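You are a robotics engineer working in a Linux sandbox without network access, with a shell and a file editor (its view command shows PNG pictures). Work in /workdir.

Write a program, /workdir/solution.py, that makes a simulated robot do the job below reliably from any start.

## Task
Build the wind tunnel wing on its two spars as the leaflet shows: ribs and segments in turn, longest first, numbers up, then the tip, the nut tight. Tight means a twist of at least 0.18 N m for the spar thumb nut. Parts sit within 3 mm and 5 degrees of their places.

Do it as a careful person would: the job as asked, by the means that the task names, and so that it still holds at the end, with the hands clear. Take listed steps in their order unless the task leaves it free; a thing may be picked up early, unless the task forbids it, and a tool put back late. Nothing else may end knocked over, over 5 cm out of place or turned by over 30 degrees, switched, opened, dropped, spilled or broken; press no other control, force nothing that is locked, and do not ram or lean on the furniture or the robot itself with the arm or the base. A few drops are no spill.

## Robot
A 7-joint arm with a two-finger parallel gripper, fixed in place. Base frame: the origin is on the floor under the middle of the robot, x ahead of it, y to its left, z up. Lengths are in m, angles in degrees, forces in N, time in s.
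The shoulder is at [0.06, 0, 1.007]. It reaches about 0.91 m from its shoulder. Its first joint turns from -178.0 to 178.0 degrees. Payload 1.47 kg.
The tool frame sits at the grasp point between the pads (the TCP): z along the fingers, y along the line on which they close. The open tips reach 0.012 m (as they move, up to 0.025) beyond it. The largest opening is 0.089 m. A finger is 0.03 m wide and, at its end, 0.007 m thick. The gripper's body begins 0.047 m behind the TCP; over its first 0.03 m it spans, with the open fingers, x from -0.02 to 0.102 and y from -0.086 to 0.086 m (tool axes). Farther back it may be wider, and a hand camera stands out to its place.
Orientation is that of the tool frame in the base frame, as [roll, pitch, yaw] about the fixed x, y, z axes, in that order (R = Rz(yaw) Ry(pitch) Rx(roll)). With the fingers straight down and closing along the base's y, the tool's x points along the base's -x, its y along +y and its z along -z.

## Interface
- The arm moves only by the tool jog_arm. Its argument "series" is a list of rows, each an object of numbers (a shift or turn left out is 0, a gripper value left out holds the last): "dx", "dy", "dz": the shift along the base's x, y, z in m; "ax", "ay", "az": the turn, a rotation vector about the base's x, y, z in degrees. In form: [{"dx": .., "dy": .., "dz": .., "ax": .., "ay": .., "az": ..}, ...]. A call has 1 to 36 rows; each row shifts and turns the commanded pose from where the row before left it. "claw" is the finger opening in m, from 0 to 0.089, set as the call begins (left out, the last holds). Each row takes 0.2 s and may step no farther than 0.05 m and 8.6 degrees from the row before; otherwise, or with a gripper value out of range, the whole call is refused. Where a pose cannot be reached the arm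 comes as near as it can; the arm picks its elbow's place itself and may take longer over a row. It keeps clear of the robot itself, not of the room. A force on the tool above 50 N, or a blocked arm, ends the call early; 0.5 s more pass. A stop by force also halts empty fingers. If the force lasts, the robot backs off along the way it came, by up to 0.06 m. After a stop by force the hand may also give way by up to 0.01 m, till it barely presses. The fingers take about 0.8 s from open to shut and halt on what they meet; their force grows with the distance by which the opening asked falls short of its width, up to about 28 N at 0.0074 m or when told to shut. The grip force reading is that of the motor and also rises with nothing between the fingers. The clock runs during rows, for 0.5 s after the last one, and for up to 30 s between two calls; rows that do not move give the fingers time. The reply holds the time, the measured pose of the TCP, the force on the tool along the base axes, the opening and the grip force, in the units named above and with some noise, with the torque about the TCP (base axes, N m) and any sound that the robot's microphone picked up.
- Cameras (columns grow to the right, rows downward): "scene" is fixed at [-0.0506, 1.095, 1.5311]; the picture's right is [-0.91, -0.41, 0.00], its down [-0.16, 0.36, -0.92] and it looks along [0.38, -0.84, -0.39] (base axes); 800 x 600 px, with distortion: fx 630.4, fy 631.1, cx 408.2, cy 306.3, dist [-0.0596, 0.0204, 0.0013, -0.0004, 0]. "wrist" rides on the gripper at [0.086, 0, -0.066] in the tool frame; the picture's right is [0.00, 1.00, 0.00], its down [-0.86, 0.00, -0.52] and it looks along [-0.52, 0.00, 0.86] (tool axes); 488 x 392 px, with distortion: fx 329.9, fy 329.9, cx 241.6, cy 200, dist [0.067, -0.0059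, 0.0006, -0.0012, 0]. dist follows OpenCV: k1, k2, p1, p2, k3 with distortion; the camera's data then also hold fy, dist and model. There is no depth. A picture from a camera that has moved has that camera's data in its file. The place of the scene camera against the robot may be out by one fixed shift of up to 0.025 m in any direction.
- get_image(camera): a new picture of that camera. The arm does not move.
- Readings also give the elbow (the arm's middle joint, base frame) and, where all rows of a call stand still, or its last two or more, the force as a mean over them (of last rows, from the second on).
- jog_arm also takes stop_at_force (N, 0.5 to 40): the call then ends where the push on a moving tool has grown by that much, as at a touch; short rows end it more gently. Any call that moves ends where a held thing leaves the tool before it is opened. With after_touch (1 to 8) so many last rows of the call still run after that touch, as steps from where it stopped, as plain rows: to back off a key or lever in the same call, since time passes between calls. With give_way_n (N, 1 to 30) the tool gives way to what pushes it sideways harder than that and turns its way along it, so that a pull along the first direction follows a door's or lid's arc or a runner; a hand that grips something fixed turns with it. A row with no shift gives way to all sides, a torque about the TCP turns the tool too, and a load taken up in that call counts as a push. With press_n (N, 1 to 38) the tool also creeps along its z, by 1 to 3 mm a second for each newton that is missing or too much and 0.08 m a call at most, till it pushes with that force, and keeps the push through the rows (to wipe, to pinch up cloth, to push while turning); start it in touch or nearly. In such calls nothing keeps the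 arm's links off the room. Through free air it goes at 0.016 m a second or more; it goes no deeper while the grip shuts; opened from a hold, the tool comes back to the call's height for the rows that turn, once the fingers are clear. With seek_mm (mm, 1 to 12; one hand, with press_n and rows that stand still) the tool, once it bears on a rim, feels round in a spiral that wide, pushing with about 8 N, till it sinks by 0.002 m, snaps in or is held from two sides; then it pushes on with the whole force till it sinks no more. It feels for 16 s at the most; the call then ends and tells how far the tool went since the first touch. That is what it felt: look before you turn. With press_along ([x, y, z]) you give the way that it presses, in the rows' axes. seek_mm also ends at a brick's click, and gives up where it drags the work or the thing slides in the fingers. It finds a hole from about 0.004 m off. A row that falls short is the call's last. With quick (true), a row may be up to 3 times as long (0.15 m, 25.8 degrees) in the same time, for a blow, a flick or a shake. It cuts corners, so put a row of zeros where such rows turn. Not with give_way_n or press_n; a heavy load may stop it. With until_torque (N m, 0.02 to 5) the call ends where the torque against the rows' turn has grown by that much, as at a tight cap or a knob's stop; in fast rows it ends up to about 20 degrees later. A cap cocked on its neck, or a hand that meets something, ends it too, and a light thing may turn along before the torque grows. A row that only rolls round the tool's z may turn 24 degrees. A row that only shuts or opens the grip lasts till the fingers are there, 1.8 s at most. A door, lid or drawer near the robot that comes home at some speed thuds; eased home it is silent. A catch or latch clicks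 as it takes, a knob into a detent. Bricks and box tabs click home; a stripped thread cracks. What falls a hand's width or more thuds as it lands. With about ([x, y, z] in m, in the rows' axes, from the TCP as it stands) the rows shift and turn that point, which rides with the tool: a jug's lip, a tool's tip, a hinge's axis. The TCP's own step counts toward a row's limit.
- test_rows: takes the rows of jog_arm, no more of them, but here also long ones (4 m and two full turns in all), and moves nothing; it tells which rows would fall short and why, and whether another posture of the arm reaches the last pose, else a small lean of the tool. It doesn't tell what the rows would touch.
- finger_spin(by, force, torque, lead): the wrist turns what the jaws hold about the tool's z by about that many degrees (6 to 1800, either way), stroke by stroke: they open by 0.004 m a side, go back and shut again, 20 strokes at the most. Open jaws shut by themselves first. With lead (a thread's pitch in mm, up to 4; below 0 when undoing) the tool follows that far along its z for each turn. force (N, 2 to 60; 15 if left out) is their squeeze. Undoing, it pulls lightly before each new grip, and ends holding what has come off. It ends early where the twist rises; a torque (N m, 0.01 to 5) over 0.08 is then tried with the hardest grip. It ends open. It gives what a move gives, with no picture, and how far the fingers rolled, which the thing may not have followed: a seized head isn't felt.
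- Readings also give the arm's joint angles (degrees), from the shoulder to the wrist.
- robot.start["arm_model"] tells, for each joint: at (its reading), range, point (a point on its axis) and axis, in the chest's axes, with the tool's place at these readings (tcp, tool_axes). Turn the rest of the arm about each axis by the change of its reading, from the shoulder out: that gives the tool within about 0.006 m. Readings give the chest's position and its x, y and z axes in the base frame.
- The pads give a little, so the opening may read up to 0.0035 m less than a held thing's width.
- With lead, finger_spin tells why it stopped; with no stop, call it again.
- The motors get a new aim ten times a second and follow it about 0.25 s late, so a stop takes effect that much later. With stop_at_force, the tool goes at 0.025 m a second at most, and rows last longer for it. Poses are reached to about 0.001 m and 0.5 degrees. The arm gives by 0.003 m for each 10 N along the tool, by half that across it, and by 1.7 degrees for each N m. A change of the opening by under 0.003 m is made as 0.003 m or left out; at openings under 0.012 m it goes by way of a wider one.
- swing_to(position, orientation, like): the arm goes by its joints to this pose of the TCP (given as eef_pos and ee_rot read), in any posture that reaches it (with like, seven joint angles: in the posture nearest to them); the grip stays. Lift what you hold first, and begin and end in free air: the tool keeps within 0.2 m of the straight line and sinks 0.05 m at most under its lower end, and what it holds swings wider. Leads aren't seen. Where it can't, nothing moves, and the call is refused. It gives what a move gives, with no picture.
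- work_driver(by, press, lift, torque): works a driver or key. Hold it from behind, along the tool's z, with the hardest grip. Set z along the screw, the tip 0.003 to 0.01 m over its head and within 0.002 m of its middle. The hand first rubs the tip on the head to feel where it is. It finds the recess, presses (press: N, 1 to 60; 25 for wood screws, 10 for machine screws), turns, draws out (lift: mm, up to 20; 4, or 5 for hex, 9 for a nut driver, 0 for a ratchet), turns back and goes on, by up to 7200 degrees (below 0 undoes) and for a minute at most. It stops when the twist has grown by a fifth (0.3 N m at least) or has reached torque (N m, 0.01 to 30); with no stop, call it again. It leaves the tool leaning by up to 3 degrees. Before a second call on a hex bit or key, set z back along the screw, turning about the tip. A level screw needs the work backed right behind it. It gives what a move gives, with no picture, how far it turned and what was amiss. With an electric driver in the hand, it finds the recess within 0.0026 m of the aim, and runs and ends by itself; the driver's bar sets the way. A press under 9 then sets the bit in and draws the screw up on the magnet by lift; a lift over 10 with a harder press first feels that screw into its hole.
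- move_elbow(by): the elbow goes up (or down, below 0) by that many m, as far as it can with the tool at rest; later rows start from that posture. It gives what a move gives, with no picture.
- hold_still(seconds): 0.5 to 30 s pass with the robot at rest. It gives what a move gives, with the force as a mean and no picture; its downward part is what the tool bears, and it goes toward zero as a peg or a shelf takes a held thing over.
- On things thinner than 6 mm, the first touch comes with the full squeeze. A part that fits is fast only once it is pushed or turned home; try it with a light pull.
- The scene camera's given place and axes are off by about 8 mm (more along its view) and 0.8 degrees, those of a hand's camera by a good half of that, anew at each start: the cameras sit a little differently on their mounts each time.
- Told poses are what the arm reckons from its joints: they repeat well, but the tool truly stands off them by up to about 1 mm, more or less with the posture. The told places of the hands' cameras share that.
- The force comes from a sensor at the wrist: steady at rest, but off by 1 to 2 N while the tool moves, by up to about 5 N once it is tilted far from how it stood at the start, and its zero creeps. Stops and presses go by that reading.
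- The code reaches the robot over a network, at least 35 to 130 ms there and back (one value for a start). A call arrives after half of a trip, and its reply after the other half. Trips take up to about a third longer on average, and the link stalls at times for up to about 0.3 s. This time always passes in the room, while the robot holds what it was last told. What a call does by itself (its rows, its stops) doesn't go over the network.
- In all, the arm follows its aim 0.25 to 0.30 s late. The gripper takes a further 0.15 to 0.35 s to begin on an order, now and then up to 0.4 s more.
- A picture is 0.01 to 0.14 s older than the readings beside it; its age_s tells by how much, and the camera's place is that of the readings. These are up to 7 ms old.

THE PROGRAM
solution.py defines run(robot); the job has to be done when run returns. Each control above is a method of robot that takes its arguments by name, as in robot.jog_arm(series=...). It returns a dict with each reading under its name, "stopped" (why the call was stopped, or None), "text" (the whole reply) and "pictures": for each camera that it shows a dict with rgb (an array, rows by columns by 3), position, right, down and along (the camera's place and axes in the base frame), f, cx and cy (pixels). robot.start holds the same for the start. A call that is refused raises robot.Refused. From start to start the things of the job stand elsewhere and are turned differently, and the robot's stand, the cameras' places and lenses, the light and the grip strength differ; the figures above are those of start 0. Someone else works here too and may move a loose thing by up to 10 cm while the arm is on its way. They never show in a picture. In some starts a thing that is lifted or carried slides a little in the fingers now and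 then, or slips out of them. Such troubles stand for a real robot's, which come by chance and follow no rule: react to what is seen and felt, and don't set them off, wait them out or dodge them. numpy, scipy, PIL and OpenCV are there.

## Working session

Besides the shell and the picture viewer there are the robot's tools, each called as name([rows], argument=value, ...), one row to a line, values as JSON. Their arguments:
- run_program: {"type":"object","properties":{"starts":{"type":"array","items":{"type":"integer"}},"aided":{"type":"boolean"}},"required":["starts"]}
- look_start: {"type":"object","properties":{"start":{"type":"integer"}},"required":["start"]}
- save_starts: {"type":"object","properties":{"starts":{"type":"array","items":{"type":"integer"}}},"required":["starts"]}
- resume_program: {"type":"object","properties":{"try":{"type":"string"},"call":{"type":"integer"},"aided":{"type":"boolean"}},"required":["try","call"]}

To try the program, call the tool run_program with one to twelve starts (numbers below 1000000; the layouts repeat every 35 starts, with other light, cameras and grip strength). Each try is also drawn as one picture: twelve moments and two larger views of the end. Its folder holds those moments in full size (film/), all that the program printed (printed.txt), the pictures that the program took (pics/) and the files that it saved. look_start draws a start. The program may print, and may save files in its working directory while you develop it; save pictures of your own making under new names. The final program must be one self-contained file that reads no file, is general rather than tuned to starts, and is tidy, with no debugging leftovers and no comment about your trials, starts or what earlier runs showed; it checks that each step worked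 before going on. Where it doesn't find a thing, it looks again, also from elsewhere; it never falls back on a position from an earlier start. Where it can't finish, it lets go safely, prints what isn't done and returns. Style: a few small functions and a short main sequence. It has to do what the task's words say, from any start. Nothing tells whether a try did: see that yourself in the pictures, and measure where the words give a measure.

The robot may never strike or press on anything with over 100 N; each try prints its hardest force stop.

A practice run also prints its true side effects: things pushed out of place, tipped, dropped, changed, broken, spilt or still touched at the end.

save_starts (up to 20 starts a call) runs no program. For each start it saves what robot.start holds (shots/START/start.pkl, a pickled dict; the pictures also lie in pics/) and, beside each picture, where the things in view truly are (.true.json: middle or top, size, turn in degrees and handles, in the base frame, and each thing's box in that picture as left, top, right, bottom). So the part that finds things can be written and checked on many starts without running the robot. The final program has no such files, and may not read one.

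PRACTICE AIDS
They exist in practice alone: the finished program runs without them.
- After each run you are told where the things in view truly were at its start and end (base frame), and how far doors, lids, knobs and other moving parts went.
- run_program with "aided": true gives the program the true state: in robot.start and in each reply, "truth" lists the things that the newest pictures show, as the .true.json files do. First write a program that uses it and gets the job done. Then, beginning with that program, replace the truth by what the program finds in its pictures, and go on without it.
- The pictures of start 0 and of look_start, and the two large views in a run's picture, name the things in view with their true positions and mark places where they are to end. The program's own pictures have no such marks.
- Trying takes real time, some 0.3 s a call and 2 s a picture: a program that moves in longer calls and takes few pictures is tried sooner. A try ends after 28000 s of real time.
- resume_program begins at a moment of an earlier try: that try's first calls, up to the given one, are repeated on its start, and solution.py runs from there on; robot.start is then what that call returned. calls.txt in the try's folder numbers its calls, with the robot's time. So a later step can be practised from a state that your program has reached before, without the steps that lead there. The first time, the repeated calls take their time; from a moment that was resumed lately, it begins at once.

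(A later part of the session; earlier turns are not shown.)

```bash
cd /workdir && cat src/c_vision.py
```

```text
# ---------------------------------------------------------------- shapes

def airfoil(chord):
    u = (1 - np.cos(np.linspace(0, np.pi, 19))) / 2
    naca = 0.2969 * np.sqrt(u) - 0.126 * u - 0.3516 * u ** 2 + 0.2843 * u ** 3 - 0.1036 * u ** 4
    half = 1.095 * chord * naca + 0.0006 * u
    return np.c_[(np.r_[u, u[::-1]] - 0.28) * chord, np.r_[-half, half[::-1]]]


def circle(radius, x=0.0):
    angle = np.linspace(0, 2 * np.pi, 17)
    return np.c_[x + radius * np.cos(angle), radius * np.sin(angle)]


def rectangle(x0, x1, half_width):
    return np.array([[x0, -half_width], [x1, -half_width], [x1, half_width], [x0, half_width], [x0, -half_width]])


def width(part):
    return part.chord if part is NUT else 0.22 * part.chord


def middle(part):
    return np.array([0 if part is NUT else 0.22 * part.chord, 0, part.height / 2])


def outline(part, top=False):
    chord = part.top_chord if top else part.chord
    return circle(chord / 2) if part is NUT else airfoil(chord)


def edges_of(line, z, fractions=(0.17, 0.5, 0.83)):
    """Rows of point and direction along a level line that has the material on its left."""
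    a, b = np.c_[line[:-1], np.full(len(line) - 1, z)], np.c_[line[1:], np.full(len(line) - 1, z)]
    return np.concatenate([np.c_[a + (b - a) * f, unit(b - a)] for f in fractions])


@lru_cache(None)
def edge_model(part):
    """The edges of the top face, of the foot and of the holes."""
    holes = [circle(0.0032)] if part is NUT else [circle(0.0035), circle(0.003, SPAR_GAP)]
    return (edges_of(outline(part, top=True), part.height), edges_of(outline(part), 0),
            np.concatenate([edges_of(hole[::-1], part.height, [0]) for hole in holes]))


def body(part, T):
    return apply(T, np.concatenate(edge_model(part)[:2])[:, :3])


def silhouette(part, T, view, inner=False):
    """The edges between a face that the camera sees and one that it does not; with inner, all that it sees."""
    top, foot, _ = edge_model(part)
    eye = apply(inv(T), view.camera[:3, 3])
    if part.colour == 'wood':    # a rib's dark walls hide its lower edge
        return top if eye[2] > 0 else foot
    up, shows = (top - foot)[:, :3], np.logical_or if inner else np.logical_xor
    wall = np.sum(unit(np.cross(foot[:, 3:], up)) * unit(eye - foot[:, :3]), 1) > 0.02
    ends = [i for i in range(len(wall) // 3) if wall[i] != wall[i - 1] and abs(unit(eye)[2]) < 0.6]
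    sides = [[np.r_[foot[i, :3] + s * up[i], unit(up[i])] for s in np.linspace(0.1, 0.9, 6)] for i in ends]
    return np.concatenate([top[shows(wall, eye[2] > part.height)], foot[shows(wall, eye[2] < 0)], *sides])


def hole_edges(part, T, view):
    """The rims of the holes on the face that is turned to the camera, if any is."""
    facing = unit(apply(inv(T), view.camera[:3, 3]))[2]
    return (edge_model(part)[2] - [0, 0, part.height * (facing < 0), 0, 0, 0])[:None if abs(facing) > 0.4 else 0]


def ways_to_lie(part, T, rolls):
    """Poses on the table or the rails under the part at T, either way round and rolled by these angles."""
    level = min((TABLE, RAILS), key=lambda z: abs(z - body(part, T)[:, 2].min()))
    for roll in rolls:
        centre = *apply(T, middle(part))[:2], level + (width(part) if roll % 180 else part.height) / 2
        for yaw in (0, 180) if part is not NUT else range(0, 180, 30 if roll else 180):
            yield pose(centre, heading(T[:, 0]) + yaw, roll=roll) @ pose(-middle(part))


def spar_edges(T, view):
    """Both flanks of both spars, as far as the view shows them; T stands at the front spar's shoulder."""
    eye = apply(inv(T), view.camera[:3, 3])
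    edges = []
    for (x, radius), side in product([(0, 0.003), (SPAR_GAP, 0.0025)], (1, -1)):
        flank = [x, 0, 0] + side * radius * unit(np.cross(eye - [x, 0, 0], [0, 0, 1]))
        edges += [np.r_[flank - [0, 0, depth], 0, 0, side] for depth in np.linspace(0.008, 0.17, 50)]
    edges = np.array(edges)
    return edges[view.unhidden(view.project(T, edges[:, :3]))]


# ---------------------------------------------------------------- pictures

class View:
    """A picture of the wrist camera; mount is how the camera truly sits against its told place."""

    def __init__(self, picture, mount=np.eye(4)):
        self.image = picture['rgb'].astype(np.float32) / 255
        self.camera = camera_pose(picture) @ mount
        self.focal = np.array([picture['f'], picture['fy']])
        self.centre = np.array([picture['cx'], picture['cy']])
        self.distortion = picture['dist'][:4]

    def project(self, T, points):
        local = apply(inv(self.camera) @ T, points)
        x, y = np.clip(local[:, :2] / np.maximum(local[:, 2:], 1e-3), -2, 2).T
        k1, k2, p1, p2 = self.distortion
        r = x * x + y * y
        gain = 1 + k1 * r + k2 * r * r
        return np.c_[x * gain + 2 * p1 * x * y + p2 * (r + 2 * x * x),
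                     y * gain + p1 * (r + 2 * y * y) + 2 * p2 * x * y] * self.focal + self.centre

    def inside(self, pixels):
        return np.all((pixels > 4) & (pixels < np.array(self.image.shape[1::-1]) - 5), 1)

    def unhidden(self, pixels):
        """Inside the picture and not behind the open fingers."""
        right, down = ((pixels - self.centre) / self.focal).T
        return self.inside(pixels) & ((down < 0.17) | (abs(right) < 0.33))

    @cached_property
    def masks(self):
        """Where the picture shows each colour, once it is white-balanced on the table top."""
        image = cv2.GaussianBlur(self.image, (0, 0), 0.8)
        hue, saturation, _ = cv2.split(cv2.cvtColor(image, cv2.COLOR_RGB2HSV))
        green = (hue > 85) & (hue < 190) & (saturation > 0.12)
        gain = TABLE_COLOUR / np.median(image[green], 0) if green.sum() > 2000 else np.ones(3)
        image = np.float32(np.minimum(image * gain / gain.min(), 1))
        hue, saturation, value = cv2.split(cv2.cvtColor(image, cv2.COLOR_RGB2HSV))
        table = np.percentile(value[green], 70) if green.sum() > 2000 else 0.6
        return {'green': green,
                'wood': (hue > 28) & (hue < 70) & (saturation > 0.1) & (saturation < 0.58) & (value > 0.85 * table),
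                'orange': (hue > 11) & (hue < 50) & (saturation > 0.48),
                'red': ((hue < 11) | (hue > 335)) & (saturation > 0.15) & (value > 0.2),
                'white': (saturation < 0.13) & (value > 1.02 * table),
                'black': (value < 0.4 * table) | (~green & (saturation < 0.3) & (value < 0.75 * table))}

    def find_edges(self, pixels, normals, span):
        """Offset and strength of the best edge within span pixels along each normal."""
        if not len(pixels):
            return np.zeros((2, 0))
        steps = np.arange(-span - 2, span + 2.01, 0.25)
        grid = (pixels[:, None] + steps[:, None] * normals[:, None]).astype(np.float32)
        profile = cv2.remap(self.image, grid[..., 0], grid[..., 1], cv2.INTER_CUBIC)
        slope = 4 * norm(gaussian_filter1d(profile, 2.4, axis=1, order=1), axis=2)
        peaks = (slope[:, 8:-8] >= slope[:, 7:-9]) & (slope[:, 8:-8] >= slope[:, 9:-7])
        score = peaks * (np.sqrt(slope) * np.exp(-0.5 * (steps / span) ** 2))[:, 8:-8]
        row, best = np.arange(len(pixels)), score.argmax(1) + 8
        a, b, c = slope[row, best - 1], slope[row, best], slope[row, best + 1]
        offset = steps[best] + 0.125 * np.clip((a - c) / (a - 2 * b + c - 1e-9), -1, 1)
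        return offset, np.clip(b / 0.06, 0, 1) * peaks.any(1) * self.inside(pixels)


def fit(scene, spreads, spans):
    """Lay model edges on those in the pictures. scene(x) lists (view, pose, edges); x starts at 0, give or take spreads.

    Returns x and the share of the model that lies on an edge. One more unknown takes up the glow around bright things.
    """
    prior = np.diag(1 / np.square(np.r_[spreads, 0.3]))
    x = np.zeros(len(prior))

    def misses(x):
        return x[-1] + np.concatenate([np.sum((view.project(T, points) - targets) * normals, 1)
                                       for (view, T, _), (points, targets, normals) in zip(scene(x[:-1]), found)])

    for span in spans:
        found, strength, inside = [], [], 0
        for view, T, edges in scene(x[:-1]):
            pixels = view.project(T, edges[:, :3])
            normals = unit(view.project(T, edges[:, :3] + 1e-4 * edges[:, 3:]) - pixels) @ [[0, -1], [1, 0]]
            offset, weight = view.find_edges(pixels, normals, span)
            found.append((edges[:, :3], pixels + offset[:, None] * normals, normals))
            strength, inside = np.r_[strength, weight], inside + view.inside(pixels).sum()
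        miss = misses(x)
        J = np.transpose([(misses(x + 0.01 * e) - miss) / 0.01 for e in np.eye(len(x))])
        for _ in range(4):
            weight = strength / (1 + (miss / max(0.4, span / 4)) ** 2)
            x = x - np.linalg.solve(J.T @ (J * weight[:, None]) + prior, J.T @ (weight * miss) + prior @ x)
            miss = misses(x)
    return x[:-1], np.sum(strength * np.exp(-(miss / 0.7) ** 2)) / max(inside, len(miss) / 2, 1)


def fit_shape(T, sights, spreads, spans):
    x, share = fit(lambda x: [(view, T @ nudge(x), edges) for view, edges in sights], spreads, spans)
    return T @ nudge(x), share


def best(fits):
    return max(fits, key=lambda found: found[1], default=(None, 0))


def fit_part(part, T, views, spreads=FLAT, reach=12):
    """The part's pose near T by its silhouette and holes, sought with and without the help of its inner edges."""
    def sights(T):
        return [(view, np.r_[silhouette(part, T, view), hole_edges(part, T, view)]) for view in views]

    spans = (reach, reach * 2 // 3, reach // 2, reach // 3)
    spreads = (*spreads[:5], 1e-3) if part is NUT else spreads
    rough = [fit_shape(T, edges, spreads, spans)[0]
             for edges in (sights(T), [(view, silhouette(part, T, view, inner=True)) for view in views])]
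    return best(fit_shape(T, sights(T), spreads, (3, 2, 2)) for T in rough)


def fit_flat(part, T, views, reach=12):
    return best(fit_part(part, way, views, FLAT, reach) for way in ways_to_lie(part, T, [0]))


def fit_lying(part, T, views, reach=12):
    """The pose of a part that lies near T: flat, unless it fits clearly better askew, on its side or upside down."""
    def refit(way):
        return fit_part(part, fit_part(part, way, views, ASKEW, reach)[0], views, ASKEW, 6)

    flat = fit_flat(part, T, views, reach)
    if flat[1] > 0.75:
        return flat
    rolls = {'wood': [0], 'red': [0, 90]}.get(part.colour, [0, 90, -90, 180])    # ribs and nut are alike on both faces
    askew, other = refit(T), best(map(refit, ways_to_lie(part, T, rolls)))
    found = other if other[1] > askew[1] + 0.06 else askew
    return found if found[1] > max(flat[1] + 0.1, 0.65) else flat


def fit_held(part, T, view):
    """The pose of a part in the hand, which may have slid or swung between the pads."""
    spreads, fits = (5, 1, 3, 2, 5, 2), []
    for dx, pitch in sorted(product((0, -8, 8), (0, 8, -8, 16, -16, 24, -24, 32)), key=norm):
        fits += [fit_part(part, T @ nudge([dx, 0, 0, 0, pitch, 0]), [view], spreads, reach) for reach in (9, 18)]
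        if best(fits)[1] > 0.8:
            break
    return best(fits)


def colour_share(part, T, view, colour):
    """How much of the part's top face has this colour."""
    line = 0.7 * outline(part, top=True)
    pixels = view.project(T, np.c_[line, np.full(len(line), part.height)])
    return view.masks[colour][tuple(np.int32(pixels[view.inside(pixels)].T[::-1]))].mean()


def shows_number(part, T, view):
    """Whether there is dark print between the holes of the part's top face."""
    pixels = view.project(T, list(product(np.linspace(0.008, 0.023, 30), np.linspace(-0.003, 0.003, 9), [part.height])))
    dark, light = np.percentile(cv2.remap(view.image.sum(2), np.float32([pixels]), None, cv2.INTER_LINEAR), [5, 80])
    return dark < 0.8 * light


def showing(part, T, views):
    """The views that show all of the part, the nearest first; failing that, those that show much of it."""
    shares = {view: view.unhidden(view.project(T, edge_model(part)[0][:, :3])).mean() for view in views}
    chosen = [view for view in views if shares[view] == 1] or [view for view in views if shares[view] > 0.4]
    return sorted(chosen, key=lambda view: norm((view.camera - T)[:3, 3]))


CELL = 0.003
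GRID = np.stack(np.meshgrid(np.arange(0.2, 1.0, CELL), np.arange(-0.8, 0.7, CELL), [0.0]), -1)[:, :, 0]


def colour_map(views, colour, z):
    """For each cell of the grid at height z, the share of the views that show that colour there."""
    hits = seen = 0
    for view in views:
        pixels = view.project(pose((0, 0, z)), GRID.reshape(-1, 3)).astype(np.float32)
        visible = view.unhidden(pixels).reshape(GRID.shape[:2])
        hits += visible * cv2.remap(np.float32(view.masks[colour]), pixels.reshape(*visible.shape, 2), None, cv2.INTER_LINEAR)
        seen += visible
    return cv2.GaussianBlur(np.float32(hits / np.maximum(seen, 1)), (0, 0), 1.2)


def matches(colours, shape, z, yaws):
    """Poses and their scores, the best first, where the shape is filled with the colour and its surroundings are not."""
    centre = (shape.min(0) + shape.max(0)) / 2
    radius = int(norm(shape - centre, axis=1).max() / CELL) + 6
    scores = []
    for yaw in yaws:
        filled = np.zeros((2 * radius + 1,) * 2, np.uint8)
        cv2.fillPoly(filled, [np.int32(16 * ((shape - centre) @ pose(yaw=yaw)[:2, :2].T / CELL + radius))], 1, shift=4)
        around = cv2.dilate(filled, np.ones((7, 7))) - filled
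        scores.append(cv2.filter2D(colours, -1, filled / filled.sum() - around / around.sum()))
    score, turn = np.max(scores, 0), np.argmax(scores, 0)
    while score.max() > 0.2:
        cell = np.unravel_index(score.argmax(), score.shape)
        T = pose(GRID[cell] + [0, 0, z], yaws[turn[cell]])
        yield T @ pose((*-centre, 0)), score[cell]
        score[norm(apply(inv(T), GRID)[..., :2] / (0.6 * np.ptp(shape, axis=0) + 0.008), axis=2) < 1] = 0


def find_parts(parts, views, area=1, jointly=4):
    """Where these parts lie, as far as the views show them. Each spot goes to the part that fits it best."""
    def free(part, T):
        return part not in places and all(norm((apply(T, middle(part)) - apply(P, middle(other)))[:2]) > 0.018
                                          for other, P in places.items())

    def allot(fits, least):
        for part, T, share, _ in sorted(fits, key=lambda found: -found[2] - found[3] / 2):
            if share > least and free(part, T):
                places[part] = T
                print(part.name, round(share,2), [round(float(np.degrees(np.arccos(min(1,T[2,2])))))], end='; ') #DBG

    spots, places = [], {}
    for colour in {part.colour for part in parts}:
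        kin, z = [part for part in parts if part.colour == colour], RAILS if colour == 'wood' else TABLE
        colours = colour_map(views, colour, z + kin[0].height / 2) * area
        for part in kin:
            found = islice(matches(colours, outline(part), z, range(0, 360, 360 if part is NUT else 5)), len(kin) + 3)
            spots += [(part, T, score, showing(part, T, views)[:jointly]) for T, score in found if showing(part, T, views)]
    allot([(part, *fit_flat(part, T, seeing, 9), score) for part, T, score, seeing in spots], 0.7)
    if jointly > 1:
        allot([(part, *fit_lying(part, lifted_to(T, z), seeing, 9), score)
               for part, T, score, seeing in spots if free(part, T) for z in (TABLE, RAILS)], 0.5)
    return places


def calibrate(things, spreads):
    """The camera's offset that makes all views agree, and the poses that follow. things: (pose, [(view, edges)])."""
    def places(x):
        return [T @ nudge([dx, dy, 0, 0, 0, turn]) for (T, _), (dx, dy, turn) in zip(things, x[6:].reshape(-1, 3))]

    def scene(x):
        back = inv(nudge(x[:6]))
        return [(view, view.camera @ back @ inv(view.camera) @ T, edges)
                for T, (_, sights) in zip(places(x), things) for view, edges in sights]

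    x, share = fit(scene, list(spreads) + [10] * 3 * len(things), (12, 8, 5, 3, 2, 2))
    print('mount',x[:6].round(2),share.round(2)) #DBG
    return nudge(x[:6]), places(x), share


def find_spars(views):
    """The spars stand on a white strip that lies across the robot's front, the round nose to the left."""
    strip = rectangle(-0.053, 0.118, 0.024)
    fits = []
    for T, _ in islice(matches(colour_map(views, 'white', SEAT), strip, SEAT, range(-120, -59, 2)), 4):
        edges = edges_of(strip, 0, np.linspace(0.1, 0.9, 12))
        seeing = [view for view in views if view.unhidden(view.project(T, edges[:, :3])).mean() > 0.8]
        if seeing:
            T, _ = fit_shape(T, [(view, edges) for view in seeing], FLAT, (8, 5, 3, 2))
            T = lifted_to(T, SHOULDER)
            fits.append(fit_shape(T, [(view, spar_edges(T, view)) for view in seeing], FLAT, (8, 5, 3, 2, 2)))
    T, share = best(fits)
    return T if share > 0.6 else None


def table_corners(views):
    """The lowest and the highest x and y of the green table top."""
    return np.percentile(GRID[colour_map(views, 'green', TABLE) > 0.7][:, :2], [0.5, 99.5], axis=0)


def find_leaflet(views):
    """Points on the face of the leaflet, which leans back from its foot, and the cells of the grid that it leaves free."""
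    found = matches(colour_map(views, 'white', TABLE), rectangle(0, 0.1, 0.21), TABLE, range(-20, 21, 2))
    foot, _ = next(found, (pose((2, 0, 0)), 0))
    face = [(0.25 * z - 0.01, y, z) for y, z in product(np.linspace(-0.24, 0.24, 33), np.linspace(0, 0.28, 20))]
    cells = apply(inv(foot), GRID)
    return apply(foot, face), (cells[..., 0] < 0.005) | (abs(cells[..., 1]) > 0.23)
```

```bash
cd /workdir && cat src/d_plan.py
```

```text
# ---------------------------------------------------------------- grips

def seat_of(part):
    """The height of the part's foot in the finished wing."""
    return SEAT + sum(below.height for below in PARTS[:(PARTS + [NUT]).index(part)])


def pinch(centre, gap, lowest, yaw, tilt, lean):
    """The tool's pose for taking something by its centre, with the finger tips down at the height lowest."""
    G = hand_pose((0, 0, 0), yaw, tilt, lean)
    length = np.sqrt(0.055 ** 2 - (gap / 2 - 0.009) ** 2) - 0.030
    tips = apply(G, list(product((-0.015, 0.015), (-gap / 2 - 0.007, gap / 2 + 0.007), [length])))
    z = lowest - tips[:, 2].min()
    return shifted(G, centre[0] - tips[:, 0].mean(), centre[1] + (z - centre[2]) * G[1, 2] / G[2, 2], z)


def grip(part, T, yaw, tilt, lean, aft=0):
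    """The tool's pose in the frame of a part that lies at T, with the finger tips as low as they can go."""
    x, lowest = (0 if part is NUT else 0.006 + aft / 1000), min(0.0015, part.height / 8)
    if part.colour == 'wood' and abs(T[2, 3] - RAILS) < 0.001 and not aft:    # the tips dip in between the rails
        x, lowest = middle(part)[0] - 0.008, -0.008
    return pinch((x, 0, part.height / 2), width(part), lowest, yaw, tilt, lean)


def grips(part, T):
    """All grips that will lift the part, the most upright and central first."""
    tilt, lean = (12, 6) if part.colour == 'wood' else (30, 21)
    slants = product((0, 180), range(-tilt, tilt + 1, 6), range(-lean, lean + 1, 3), (0, 21, -21, 36))
    return (grip(part, T, *s) for s in sorted(slants, key=lambda s: np.abs(s) @ [1 / 40, 1, 3, 0.6]))


def nut_frame(spars, G, z, angle):
    """The nut on the front spar, turned so that the camera of the hand that holds it points angle off the outward line."""
    return pose((*spars[:2, 3], z), bearing(spars) + angle - heading(G[:, 0]))


def nut_grips(T, spars):
    """Grips on the nut at T that are tilted enough for the arm to reach through a whole stroke on the spar."""
    slanted = [grip(NUT, T, 180, -tilt, 0) for tilt in range(0, 37, 3)]
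    return [pose(yaw=bearing(T) - heading(T[:, 0]) + yaw) @ G for G in slanted for yaw in (0, 45, -45, 90, -90, 135, -135)
            if all(reach_left(nut_frame(spars, G, HOVER if angle > 0 else SPAR_TOP, angle) @ G) > REACH_MARGIN
                   for angle in (STROKE, -STROKE))]


def hand_boxes(opening):
    """Boxes in the tool frame that hold the hand, each as its lowest and highest corner."""
    side = opening / 2
    return np.array([[[x0, -y, z0], [x1, y, z1]] for x0, x1, y, z0, z1 in (
        (-0.017, 0.017, side + 0.009, 0.000, 0.025),            # finger tips
        (-0.019, 0.019, side + 0.020, -0.020, 0.000),           # fingers
        (-0.018, 0.018, side + 0.038, -0.045, -0.020),          # links
        (-0.015, 0.015, 0.061 + 0.64 * side, -0.080, -0.035),   # knuckles
        (-0.028, 0.028, 0.057, -0.100, -0.045),                 # body
        (-0.060, 0.042, 0.054, -0.190, -0.076),                 # upper body
        (0.000, 0.106, 0.022, -0.135, -0.054),                  # camera
        (-0.060, 0.060, 0.060, -0.320, -0.190))])               # wrist


def lowest_point(T, boxes):
    return T[2, 3] + (boxes * T[2, :3]).min(1).sum(1).min()


def is_clear(T, boxes, obstacles):
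    """Whether boxes that ride on T stay off the table and the obstacle points."""
    local = apply(inv(T), obstacles)[:, None]
    return lowest_point(T, boxes) > TABLE - 0.006 and not np.all((local > boxes[:, 0]) & (local < boxes[:, 1]), 2).any()


def forearm_is_clear(T, obstacles):
    wrist = T @ pose((0, 0, -0.247))
    return is_clear(pose(wrist[:3, 3], bearing(wrist)), np.array([[[-0.3, -0.11, -0.1], [-0.02, 0.11, 0.1]]]), obstacles)


def has_room(path, boxes, obstacles):
    return all(reach_left(T) > REACH_MARGIN and is_clear(T, boxes, obstacles) and forearm_is_clear(T, obstacles) for T in path)


def can_carry(path, part, G, obstacles):
    load = np.percentile(body(part, np.eye(4)), [0, 100], axis=0) + [[-0.025], [0.025]]
    return has_room(path, hand_boxes(width(part)), obstacles) and all(is_clear(T @ inv(G), load[None], obstacles) for T in path)


def righting_turns(part, T, axis):
    """Rotations that take a part at T far enough to fall on its foot; a nut on its head first goes onto its rim."""
    if T[2, 2] < -0.5:
        return [sign * (90 if part is NUT else 120) * axis for sign in (1, -1)]
    return [2 / 3 * tilt_onto(T[:3, 2], [0, 0, 1])]


def handholds(part, T):
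    """Grip, gap and turn for all ways to move a part that lies badly, first those with little slant and a short drop."""
    along = heading(T[:, 0]) if part is not NUT else heading(T[:, 2]) if abs(T[2, 2]) < 0.7 else bearing(T) + 90
    options = []
    for yaw, x in [(0, 0), (90, 0)] if part is NUT else product([0], np.linspace(-0.4, 0.4, 9) * part.chord):
        level = pose(apply(T, middle(part)), along + yaw) @ pose((x, 0, 0))
        points = apply(inv(level), body(part, T))
        low, high = np.percentile(points[abs(points[:, 0]) < 0.015], [0, 100], axis=0)
        gap, depth = high[1] - low[1], min(0.87 * (high - low)[2], 0.021)
        boxes, turns = hand_boxes(gap + 0.010), righting_turns(part, T, level[:3, 1])
        for back, tilt, lean, turn in product((0, 180), range(-60, 41, 10), range(-18, 19, 9), turns):
            tool = level @ pinch((0, *(low + high)[1:] / 2), gap, high[2] - depth, back, tilt, lean)
            release, G = turned(tool, turn), inv(T) @ tool
            drop = max(body(part, release @ inv(G))[:, 2].min() - lowest_point(release, boxes), 0)
            if (gap + 0.017) * abs(tool[2, 1]) < depth - 0.003 and is_clear(tool, boxes[4:], body(part, T)):
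                options.append((tool[2, 2] + release[2, 2] + abs(lean) / 300 + 20 * drop + 3 * abs(x), G, gap, turn))
    return [option[1:] for option in sorted(options, key=lambda option: option[0])]
```

```bash
cd /workdir && cat src/e_job.py src/z_dev.py; cat build.sh res.sh ev.sh lg.sh
```

```text
# ---------------------------------------------------------------- the job

def survey_poses(turn=0):
    """An arc over the table and back, looking from either side; each turn takes other standpoints."""
    arcs = [(b, -1) for b in (44, 21, -2, -25, -46)] + [(b, 1) for b in (-54, -33, -11, 11, 33)]
    radius, offset = (0.46, 0.40, 0.52)[turn % 3], (0, -8, 8, 4)[turn % 4]
    return [hand_pose(SHOULDER_JOINT + apply(pose(yaw=b + offset), (radius, 0, 0.093)), b + offset + 90 * side, -15, -10 * side)
            for b, side in arcs]


class Job:
    def __init__(self, robot):
        self.arm = Arm(robot)
        self.mount = self.close_mount = np.eye(4)    # the camera's offset, as found from above and at the spars
        self.spars = self.table = self.area = None
        self.leaflet = self.rack = np.zeros((0, 3))
        self.felt = []         # points that the fingers ran into on their way down to the next part
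        self.todo = PARTS + [NUT]
        self.places = {}       # where the loose parts lie
        self.misses = 0        # how often the next part has been sought in vain
        self.last_pick = None  # where the part in the hand lay, and the tool's pose there
        self.gap = np.inf      # how wide it is between the pads
        self.nut_up = np.array([0, 0, 1])    # where the nut's upper face is taken to point

    def look(self):
        return View(self.arm.picture(), self.close_mount)

    def rise(self):
        if self.arm.goal[2, 3] < TRAVEL_HEIGHT - 0.005 and not self.arm.move(*way_up(self.arm.goal)):
            raise Failed('the way up is blocked')

    def swing(self, T):
        self.rise()
        if abs(bearing(T) - bearing(self.arm.goal)) > 70:
            self.arm.swing(survey_poses()[2])
        if not self.arm.swing(T):
            raise Failed('the arm does not get there')

    def survey(self, turn):
        pictures = []
        for T in survey_poses(turn):
            self.swing(T)
            pictures.append(self.arm.picture())
        return pictures

    def get_bearings(self, turn):
        """Calibrate the camera on the ribs, then find everything."""
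        pictures = self.survey(turn)
        for _ in range(2):
            views = [View(picture, self.mount) for picture in pictures]
            ribs = find_parts(PARTS[:-1:2], views, jointly=1)
            if len(ribs) < 3:
                raise Failed('the ribs are not to be seen')
            things = [(T, [(view, edge_model(rib)[0]) for view in showing(rib, T, views)]) for rib, T in ribs.items()]
            self.mount = self.close_mount = self.mount @ calibrate(things, (4, 4, 4, 0.6, 0.6, 0.6))[0]
        views = [View(picture, self.mount) for picture in pictures]
        self.spars, self.table, (self.leaflet, beside) = find_spars(views), table_corners(views), find_leaflet(views)
        if self.spars is None:
            raise Failed('the spars are not to be seen')
        on_table = np.all((GRID[..., :2] > self.table[0] - 0.06) & (GRID[..., :2] < self.table[1] + 0.06), 2)
        self.area = on_table & beside & (norm((GRID - self.spars[:3, 3])[..., :2], axis=2) > 0.025)
        self.rack = np.concatenate([apply(T, edges_of(rectangle(-0.06, 0.06, 0.03) + middle(rib)[:2], 0)[:, :3])
                                    for rib, T in ribs.items()])
        self.places = find_parts(self.todo, views, self.area)

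    def measure_spars(self):
        """Look at the spars from both ends of the stand, close to the poses in which the parts go on."""
        views = []
        for yaw, x in (0, -0.055), (180, 0.085):
            poses = [within_reach(self.spars @ pose((x, y, 0.065), roll=5) @ hand_pose((0, 0, 0), yaw, 6))
                     for y in (-0.09, -0.03, 0.03)]
            self.swing(within_reach(lifted_to(poses[0], TRAVEL_HEIGHT)))
            for T in poses:
                self.arm.move(T)
                views.append(self.look())
        things = [(self.spars, [(view, spar_edges(self.spars, view)) for view in views])]
        offset, (self.spars,), share = calibrate(things, (0.5, 0.5, 0.5, 0.1, 0.1, 0.1))
        log('spars', self.spars[:3, 3], heading(self.spars[:, 0]), share) #DBG
        if share < 0.6:
            raise Failed('the spars are not where they seemed to be')
        self.close_mount = self.mount @ offset

    def prepare(self):
        for turn in range(4):
            try:
                self.get_bearings(turn)
                return self.measure_spars()
            except Failed as trouble:
                print(f'Looking again: {trouble}.')
        raise Failed('the work cannot be made out')

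    def obstacles(self, but):
        spars = [(x + dx, dy, -depth) for x, dx, dy, depth in
                 product((0, SPAR_GAP), (-0.008, 0.008), (-0.008, 0.008), np.arange(-0.022, 0.19, 0.01))]
        plate = edges_of(rectangle(-0.063, 0.128, 0.063), 0.742 - SHOULDER, np.linspace(0, 1, 20))[:, :3]
        places = {**self.places, **{part: lifted_to(self.spars, seat_of(part)) for part in PARTS if part not in self.todo}}
        parts = [apply(T, edge_model(part)[0][:, :3]) for part, T in places.items() if part is not but]
        return np.concatenate([apply(self.spars, np.r_[spars, plate]), self.leaflet, *parts, *self.felt])

    def as_known(self, part, T):
        """The nut looks the same from both faces, so its pose is turned over where that suits what is known of it."""
        if part is NUT:
            T = T @ pose((0, 0, part.height), roll=180) if T[:3, 2] @ self.nut_up < -0.2 else T
            self.nut_up = T[:3, 2]
        return T

    def locate(self, part):
        if part not in self.places:
            self.arm.claw(OPEN)
            views = [View(picture, self.mount) for picture in self.survey(self.misses)]
            self.places = find_parts(self.todo, views, self.area)
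        self.misses = 0 if part in self.places else self.misses + 1
        if self.misses:
            raise Failed('it is not to be seen')
        return self.as_known(part, self.places.pop(part))

    def lift(self, tool):
        """Poses from a grip up to the carrying height, away from the table's edge."""
        inwards = np.clip(tool[:2, 3], self.table[0] + 0.06, self.table[1] - 0.06) - tool[:2, 3]
        return [shifted(tool, z=0.028), shifted(tool, *inwards, LIFT)]

    def can_take(self, tool, gap, obstacles):
        path = [tool, shifted(tool, z=LIFT), *self.lift(tool), *way_up(tool)]
        return abs(wrist_roll(tool)) < 160 and has_room(path, hand_boxes(gap + 0.010), obstacles)

    def recognise(self, part, expected):
        """The part's pose from close by, provided that no part of a similar size fits the picture better."""
        view = self.look()
        T, share = fit_lying(part, expected, [view])
        rivals = [fit_part(other, T @ pose(middle(part) - middle(other)), [view])[1] for other in self.todo
                  if other is not part and other.colour == part.colour and abs(other.chord - part.chord) < 0.01]
        log('seen', part.name, T[:3, 3], heading(T[:, 0]), share, np.round(rivals, 2)); T[2, 2] < 0.99999 and log('askew', turn_between(pose(yaw=heading(T[:, 0])), T).round(1)) #DBG
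        if share < max(rivals + [0.55]):
            raise Failed('it is no longer where it was')
        if part in PARTS[1::2] and T[2, 2] > 0.85 and not shows_number(part, T, view):
            T = next(ways_to_lie(part, expected, [180]))
        T = self.as_known(part, T)
        if norm(turn_between(expected, T)) > 30:
            self.places[part] = T
            raise Failed('it does not lie as it seemed to')
        return T

    def holds(self):
        return 0.6 * self.gap < self.arm.reply['opening'] < self.gap + 0.006 and self.arm.reply['grasp_force'] > 5

    def take(self, part, T, G, gap):
        """Come down on the part, looking twice on the way, then grip and lift it."""
        log('GRIP', part.name, turn_between(hand_pose((0, 0, 0), heading(-(T @ G)[:, 0])), T @ G).round(), round(wrist_roll(T @ G))) #DBG
        arm, path = self.arm, way_up(T @ G)
        self.swing(path[-1])
        if not arm.move(*path[::-1], claw=gap + 0.010):
            raise Failed('the arm does not get there')
        for height in (0.03, 0):
            T = self.recognise(part, T)
            if not arm.move(shifted(T @ G, z=height), step=0.025 if height else 0.004, stop_at_force=4):
                arm.move(shifted(arm.pose, z=0.001))
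        short = (arm.pose - T @ G)[2, 3]
        if short > 0.004:
            self.felt.append(apply(arm.pose, list(product([0], (-gap / 2 - 0.008, gap / 2 + 0.008), (0.012, 0.018, 0.024)))))
        if short > (0.011 if part.colour == 'wood' else part.height - 0.005):
            raise Failed('something is in the way of the fingers')
        self.last_pick, self.gap = (T, arm.goal), gap
        arm.claw(0)
        if not (self.holds() and arm.move(*self.lift(arm.goal)) and self.holds()):
            raise Failed('the grip did not hold')

    def pick(self, part):
        """Take the part in a grip that suits the spars. Returns the grip."""
        for _ in range(3):
            T, obstacles = self.locate(part), self.obstacles(part)
            for G in [] if T[2, 2] < 0.85 else nut_grips(T, self.spars) if part is NUT else grips(part, T):
                if self.can_take(T @ G, width(part), obstacles):
                    self.take(part, T, G, width(part))
                    return G
            self.set_right(part, T)
        raise Failed('it does not lie so that it can be put on')

    def open_ground(self, part, T):
        """Points of the table within easy reach, first those that are near T and far from all things and the edge."""
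        cells = GRID[::8, ::8][self.area[::8, ::8]][:, :2]
        cells = cells[abs(norm(cells - SHOULDER_JOINT[:2], axis=1) - 0.57) < 0.15]
        things = KDTree(np.r_[self.obstacles(part), self.rack][:, :2]).query(cells)[0]
        room = np.minimum(np.c_[things, cells - self.table[0], self.table[1] - cells].min(1), 0.12)
        return cells[np.argsort(0.06 * norm(cells - T[:2, 3], axis=1) - room)[:40]]

    def release_pose(self, part, T, G, boxes):
        """The tool's pose that sets the part down on open ground, slanted like T, with the hand pointing sideways."""
        obstacles, centred = self.obstacles(part), shifted(T, *-apply(T, middle(part)))
        height = TABLE - min(body(part, centred)[:, 2].min(), lowest_point(centred @ G, boxes))
        for cell in self.open_ground(part, T):
            tools = [pose((*cell, height), yaw) @ centred @ G for yaw in range(0, 360, 20)]
            for tool in sorted(tools, key=lambda tool: abs(tool[:2, 2] @ unit(cell) - 0.15) + abs(wrist_roll(tool)) / 600):
                path = [tool, tool @ pose((0, 0, -0.05)), shifted(tool, z=LIFT)]
                if abs(wrist_roll(tool)) < 140 and has_room(path, boxes, obstacles):
                    return tool
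        raise Failed('there is no room to set it down')

    def set_right(self, part, T):
        """Move a part that lies badly to open ground and let it go there so that it comes to rest on its foot."""
        arm, obstacles = self.arm, self.obstacles(part)
        G, gap, turn = next((hold for hold in handholds(part, T) if self.can_take(T @ hold[0], hold[1], obstacles)), [None] * 3)
        if G is None:
            raise Failed('no grip reaches it')
        release = self.release_pose(part, turned(T, turn), G, hand_boxes(gap + 0.010))
        log('\nRIGHT', T[:3, 3], T[2, 2], gap * 1000, turn.round(), release[:3, 3], release[:3, 2].round(2), round(wrist_roll(release))) #DBG
        self.take(part, T, G, gap)
        upright = [turned(tool, tilt_onto(tool[:3, 2], [0, 0, -1])) for tool in (arm.goal, release)]
        self.carry(part, G, *upright, shifted(release, z=0.03))
        if part is NUT:
            self.nut_up = (release @ inv(G))[:3, 2]
        arm.move(shifted(release, z=-0.003), step=0.004, stop_at_force=3)
        arm.move(shifted(arm.pose, z=0.003))
        arm.claw(gap + 0.010)
        arm.move(arm.goal @ pose((0, 0, -0.05)), step=0.008)
        self.rise()

    def put_back(self, part):
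        """Lay a part that is still in the hand down where it came from, and lift the hand clear."""
        arm = self.arm
        if self.holds():
            T, tool = self.last_pick
            out, back = way_up(arm.goal), way_up(tool)[::-1]
            if arm.move(*out) and arm.move(*arm.crossing(out[-1], back[0]), *back, shifted(tool, z=0.028)):
                self.places[part] = T
            arm.move(lifted_to(arm.goal, tool[2, 3]), step=0.004, stop_at_force=4)
        arm.claw(width(part) + 0.012)
        self.rise()

    def bare_spot(self, part, G, goal):
        """A pose like goal beside the stand, over as bare a piece of the table as there is."""
        obstacles = self.obstacles(part)
        things = KDTree(np.r_[obstacles, self.rack][:, :2])
        spots = [shifted(goal, *radius * pose(yaw=180 + angle)[:2, 0])
                 for radius, angle in product((0.15, 0.19), (0, 15, -15, 30, -30, 45, -45, 60, -60))]
        spots.sort(key=lambda T: -min(0.04, things.query(body(part, T)[:, :2])[0].min()))
        return next((T for T in spots if can_carry([lifted_to(T, z) @ G for z in np.linspace(0.81, HOVER, 5)], part, G, obstacles)),
                    shifted(goal, x=-0.15))

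    def carry(self, part, G, *stations):
        """Take the held part past these tool poses, as low as the way is free, and straight up or down to the last."""
        arm, obstacles = self.arm, self.obstacles(part)
        for z in np.linspace(arm.goal[2, 3], TRAVEL_HEIGHT, 8):
            path = [within_reach(lifted_to(arm.goal, z))]
            for tool in stations:
                path += arm.crossing(path[-1], lifted_to(tool, z))
            if can_carry(path, part, G, obstacles):
                break
        z > arm.goal[2, 3] and log('high road', z) #DBG
        if not arm.move(*path, stations[-1]):
            raise Failed('it was lost or held up on the way')

    def bring(self, part, G, goal):
        """Carry the part to the stand and look at how it sits in the hand. Returns the true grip."""
        arm = self.arm
        self.carry(part, G, lifted_to(self.bare_spot(part, G, goal), HOVER) @ G)
        view = self.look()
        tool = view.camera @ inv(np.mean(arm.cameras, 0) @ self.close_mount)
        T, share = fit_held(part, tool @ inv(G), view)
        D = G @ inv(tool) @ T; log('held', part.name, (D[:3, 3] * 1000).round(1), turn_between(np.eye(4), D).round(1), share) #DBG
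        if share < 0.5 or not self.holds():
            raise Failed('it is not in the hand as it should be')
        return inv(T) @ tool

    def on_spars(self, part, G, z):
        """The tool's pose with the held part's foot at height z on the spars, leaning only if the reach demands it."""
        if part is NUT:
            return within_reach(nut_frame(self.spars, G, z, STROKE) @ G)
        pivot = np.clip(SPAR_TOP - z, 0, part.height) / 2
        poses = [lifted_to(self.spars, z + pivot) @ pose(roll=roll) @ shifted(G, z=-pivot) for roll in np.arange(0, 12, 0.25)]
        return next((T for T in poses if reach_left(T) > REACH_MARGIN), poses[-1])

    def feel(self, radius):
        """Press lightly on what blocks the part, spiral round and wag its tail, so that it drops over the spar."""
        start, axis = shifted(self.arm.goal, z=-0.0015), pose(self.spars[:3, 3])
        self.arm.move(*[axis @ pose(radius * s * np.array([np.cos(19 * s), np.sin(19 * s), 0]), 1200 * radius * np.sin(4 * np.pi * s))
                        @ inv(axis) @ start for s in np.linspace(0, 1, 33)], start)

    def slip_on(self, part, G, heights):
        """Put the held part over the spars, height by height, feeling for the way. Returns the grip as felt."""
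        arm = self.arm
        hover = self.on_spars(part, G, HOVER)
        if not (arm.move(lifted_to(arm.goal, hover[2, 3]), hover) and arm.move(self.on_spars(part, G, SPAR_TOP + 0.003), step=0.006)):
            raise Failed('it did not get over the spars')
        zero, _ = arm.rest()
        for z in heights:
            for radius in (0.0015, 0.002, 0.003, 0.004, None):
                arm.move(self.on_spars(part, G, z), step=0.0015, stop_at_force=3)
                push = (arm.rest()[0] - zero) * [1, 1, 0]
                log('hole', round(1000 * (arm.pose @ inv(G))[2, 3], 1), push[:2].round(1), ((arm.pose - arm.goal)[:2, 3] * 1000).round(1)) #DBG
                if norm(push) > 0.8:    # yield to the spars
                    aside = min(norm(push) / 3000 + 0.0002, 0.0015) * unit(push)
                    G = shifted(G, *aside @ (arm.pose @ inv(G))[:3, :3])
                    arm.move(shifted(arm.goal, *aside))
                    log('yield', (aside[:2] * 1000).round(1)) #DBG
                if not self.holds() or (arm.pose @ inv(G))[2, 3] < z + 0.004:
                    break
                log('BLOCKED', round(1000 * (arm.pose @ inv(G))[2, 3], 1)) #DBG
                if radius is None:
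                    arm.move(self.on_spars(part, G, SPAR_TOP), hover)
                    raise Failed('it does not go onto the spars')
                self.feel(radius)
            if not self.holds():
                break
        return G

    def slide_down(self, part, G, start):
        """Follow the spars down towards the part's seat for as long as the hand's body clears them."""
        lowest, obstacles = seat_of(part) + (0.010 if part.colour == 'wood' else 0.001), self.obstacles(part)
        path = [self.on_spars(part, G, z) for z in np.arange(start, lowest, -0.004)]
        self.arm.move(*takewhile(lambda T: has_room([T], hand_boxes(0)[4:], obstacles), path), stop_at_force=6)

    def thread(self, part):
        """Put the part over both spars, lower it as far as the hand can go, and let it slide to its seat."""
        arm = self.arm
        G = self.bring(part, self.pick(part), self.spars)
        G = self.slip_on(part, G, (SPAR_TOP - 0.009, SHOULDER - 0.007))
        if self.holds():
            self.slide_down(part, G, SHOULDER - 0.008)
        release = lifted_to(self.spars, (arm.pose @ inv(G))[2, 3])
        arm.claw(width(part) + 0.012)
        arm.move(self.on_spars(part, G, SHOULDER), self.on_spars(part, G, HOVER))
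        view = self.look()
        T, share = fit_part(part, release, [view], (0.5, 0.5, 8, 0.3, 4, 1))
        log('release', round(1000 * release[2, 3]), round(1000 * T[2, 3]), share) #DBG
        if share > 0.55 and T[2, 3] > seat_of(part) + 0.012:
            log('HANGS') #DBG
            G = grip(part, self.spars, 0 if G[0, 0] < 0 else 180, 0, 0) @ pose((0, 0, -part.height))
            arm.move(self.on_spars(part, G, HOVER), claw=0.013)
            self.slide_down(part, G, SPAR_TOP)
            arm.move(self.on_spars(part, G, SHOULDER), self.on_spars(part, G, HOVER), claw=OPEN)
            view = self.look()
        if not self.seated(part, view):
            raise Failed('it is not on the wing')

    def seated(self, part, view):
        """Whether the top of the wing has the part's colour and, for the parts near enough to tell, its height."""
        seat = lifted_to(self.spars, seat_of(part))
        T, share = fit_part(part, seat, [view], (0.5, 0.5, 5, 0.3, 0.3, 1))
        below = (PARTS + [NUT])[(PARTS + [NUT]).index(part) - 1].colour if part is not PARTS[0] else 'white'
        log('seated', part.name, round((T - seat)[2, 3] * 1000, 1), share, colour_share(part, seat, view, part.colour), colour_share(part, seat, view, below)) #DBG
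        if part in (PARTS[-1], NUT):
            return share > 0.45 and abs(T - seat)[2, 3] < 0.003
        return colour_share(part, seat, view, part.colour) > colour_share(part, seat, view, below)

    def regrip(self, arc):
        """Take the nut anew at the start of the arc. Returns what the twist reads with the fingers open."""
        arm = self.arm
        arm.claw(0.037)
        arm.move(arc[len(arc) // 2], arc[0])
        _, zero = arm.rest()
        arm.claw(0)
        if not self.holds():
            raise Failed('it is not on the spar')
        return zero

    def binds(self, arc):
        """Run the nut down by one stroke and tell whether it has begun to bind."""
        zero = self.regrip(arc)
        bound = not self.arm.move(*arc[::2], until_torque=TIGHT / 1.5) or self.arm.rest()[1] - zero > TIGHT / 1.5
        log('stroke', 0, self.arm.reply['wrist_torque'][2] - zero, round(norm(self.arm.reply['contact_force']), 1)) #DBG
        return bound

    def tighten(self, arc):
        """Turn the nut in small steps until it is well tight or the fingers begin to slip. Returns the twist it bore."""
        zero, peak = self.regrip(arc), -np.inf
        for T in arc:
            self.arm.move(T)
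            twist = self.arm.rest()[1]
            log('stroke', 0, twist - zero, 'step') #DBG
            peak = max(peak, twist)
            if twist - zero > 1.6 * TIGHT or (peak - zero > TIGHT and twist < peak - 0.06):
                break
        self.arm.claw(0.037)
        log('borne', peak - self.arm.reply['wrist_torque'][2]) #DBG
        return peak - np.mean([self.arm.rest()[1] for _ in range(3)])

    def catch_thread(self, G):
        """Push the nut lightly onto the thread. Wrong way up, it does not catch and goes right down."""
        arm = self.arm
        arm.move(self.on_spars(NUT, G, seat_of(NUT)), step=0.001, stop_at_force=3)
        arm.rest()
        log('thread at', round((arm.pose @ inv(G))[2, 3] * 1000, 1)) #DBG
        if self.holds() and (arm.pose @ inv(G))[2, 3] < (seat_of(NUT) + THREAD) / 2:
            self.nut_up = np.array([0, 0, -1])
            arm.move(self.on_spars(NUT, G, HOVER), step=0.006)
            raise Failed('it does not catch the thread this way up')

    def screw_on(self):
        """Set the nut on the front spar and turn it down until it is tight."""
        arm, G = self.arm, self.pick(NUT)
        self.catch_thread(self.slip_on(NUT, self.bring(NUT, G, nut_frame(self.spars, G, HOVER, STROKE)), [THREAD]))
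        checkpoint(self) #DBG
        arcs = ([nut_frame(self.spars, G, max(THREAD - THREAD_PITCH * (2 * STROKE * n + turn) / 360, seat_of(NUT)), STROKE - turn) @ G
                 for turn in np.arange(0, 2 * STROKE + 1, 2.5)] for n in range(50))
        tight = any(self.binds(arc) and self.tighten(arc) > TIGHT for arc in arcs)
        arm.claw(0.05)
        log() #DBG
        if not (tight and self.seated(NUT, self.look())):
            raise Failed('it is not down tight on the tip')

    def fit_on(self, part):
        self.felt = []
        for _ in range(ATTEMPTS):
            try:
                self.screw_on() if part is NUT else self.thread(part)
                self.todo.remove(part)
                checkpoint(self) #DBG
                return
            except Failed as trouble:
                print(f'{part.name}: {trouble}')
                self.put_back(part)
        raise Failed(f'{part.name} could not be put on')


def run(robot):
    job = Job(robot)
    try:
        job.prepare()
        checkpoint(job) #DBG
        for part in PARTS + [NUT]:
            job.fit_on(part)
        job.rise()
    except Failed as trouble:
        print(f'Stopped: {trouble}. Not done: {", ".join(part.name for part in job.todo)}.')


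import pickle, traceback
np.set_printoptions(precision=4, suppress=True, linewidth=200)
_LOG = open('log.txt', 'w'); _N = [0]; _print = print
def log(*a, **k):
    _print(*[round(float(x), 2) if isinstance(x, (float, np.floating)) else x for x in a], file=_LOG, flush=True, **k)
def print(*a, **k):
    log(*a, **k)
    if 'end' not in k and not str(a[0]).startswith('mount'): _print(*a, **k)
def checkpoint(job):
    log('CHECKPOINT', _N[0])
    d = {k: v for k, v in job.__dict__.items() if k != 'arm'}; d['cameras'] = job.arm.cameras
    d['todo'] = [p.name for p in d['todo']]
    for k in ('places',): d[k] = {p.name: T for p, T in d[k].items()}
    pickle.dump((d, job.arm.goal, job.arm.robot.start['arm_model']), open(f'ck{_N[0]}.pkl', 'wb'))
def restore(robot, path):
    d, goal, model = pickle.load(open(path, 'rb')); by = {p.name: p for p in PARTS + [NUT]}
    robot.start = dict(robot.start, arm_model=model); _N[0] = int(path.split('ck')[-1][:-4])
    job = Job(robot); job.__dict__.update(d); job.arm.goal = goal; job.arm.cameras = d.get('cameras', [])
    job.todo = [by[n] for n in d['todo']]
    for k in ('places',): setattr(job, k, {by[n]: T for n, T in d[k].items()})
    return job
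class Spy:
    def __init__(s, r): s.r = r; s.start = r.start; s.Refused = r.Refused; s.last = None
    def __getattr__(s, name):
        def call(**k):
            r = getattr(s.r, name)(**k); _N[0] += 1
            if name == 'get_image':
                log(f'  {_N[0]} picture'); pickle.dump((r['pictures'][k['camera']], {a: r[a] for a in ('eef_pos', 'ee_rot', 'opening')} if 'eef_pos' in r else s.last), open(f'p{_N[0]}.pkl', 'wb'))
            else:
                s.last = {a: b for a, b in r.items() if a not in ('pictures', 'text')}
                extra = {a: r[a] for a in r if a not in s.start and a not in ('stopped', 'text', 'pictures', 'truth') and not a.startswith(('joints allow', 'mean', 'force, mean'))}
                log(f'  {_N[0]} {name[:4]}', len(k.get('series', [])), 't', r['t'], np.round(r['eef_pos'], 4).tolist(), 'F', r['contact_force'], 'T', r['wrist_torque'], 'op', round(r['opening'] * 1000, 1), r['grasp_force'], 'q', np.round(r['joint angles']).astype(int).tolist(), r['stopped'] or '', extra or '')
            return r
        return call
_run = run
def run(robot):
    try:
        (globals().get('experiment') or _run)(Spy(robot))
    except Exception:
        print(traceback.format_exc()[-900:])
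#!/bin/bash
# build.sh dev [experiment file] | final
cd /workdir
if [ "$1" = final ]; then cat src/[a-e]_*.py | grep -v '#DBG' > solution.py
else cat src/[a-e]_*.py src/z_dev.py $2 > solution.py; fi
python3 -c "import ast;ast.parse(open('solution.py').read())"
#!/bin/bash
# res.sh run call [n parts] : build a program that goes on from that checkpoint
cat > /workdir/tmp/x_res.py <<P

def experiment(robot):
    job = restore(robot, '/workdir/runs/$1/ck$2.pkl')
    for part in job.todo[:${3:-99}]: job.fit_on(part)
    job.rise()
P
/workdir/build.sh dev /workdir/tmp/x_res.py
#!/bin/bash
# ev.sh run [grep pattern] : one line per attempt
python3 - "$@" <<'P'
import sys,re
run=sys.argv[1]; out='';holes=0
for l in open(f'/workdir/runs/{run}/log.txt'):
    l=l.rstrip().replace('np.float64','')
    if l.startswith('stroke'):
        w=l.split(); out+=f' {round(100*float(w[2]))}'+'s'*(w[3]=='step'); continue
    if l.startswith('  ') or not l:
        m=re.search(r'q \[[^\]]*\] (.*\S.*)',l)
        if m and 'changed by as much' not in l:
            out+=f' !{l.split()[0]}:'+re.sub(r'stopped in row |the |; commanded.*','',m.group(1)).replace("{'heard': 'thud'}",'thud')[:44]
        continue
    if '; ' in l and 'mount' in l: l=l[l.index('mount'):]
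    elif re.match(r'\S+( \d+)? [01]\.\d+ \[.*\]; ',l):
        rest=l.split('; ')[-1]; out+=' <survey>'
        if rest.startswith('  '): continue
        l=rest
    l=re.sub(r'\s+',' ',l).replace('[ ','[').replace(' ]',']').replace('. ',' ').replace('.]',']').replace('-0 ','0 ')
    if l.startswith('GRIP'): out+='\n'+l.replace('GRIP ','').replace('segment','seg').replace(' [0 0 0]','').replace(' [0 0 -0]',''); holes=0; continue
    l=re.sub(r'^(seen|held|seated) (rib \d+|segment \d+|tip|nut)',r'\1',l)
    if l.startswith('seen'): l='s'+l.split(']',1)[1].split(' ',2)[2].split(' [')[0]
    if l.startswith('hole'): continue
    l=l.replace('yield ','y')
    out+='|'+l.replace('CHECKPOINT ','ck').replace('BLOCKED ','B').replace('release ','r')
for l in out.split('\n'):
    if len(sys.argv)<3 or re.search(sys.argv[2],l): print(l)
P
#!/bin/bash
grep -v 'picture$' /workdir/runs/$1/log.txt | grep -v ' hold ' | sed "s/np.float64//g; s/; the commanded pose[^{]*//; s/'stopped in row.*//; s/the force on the tool changed by as much as was asked/FORCE/" | cut -c1-${2:-200}
```

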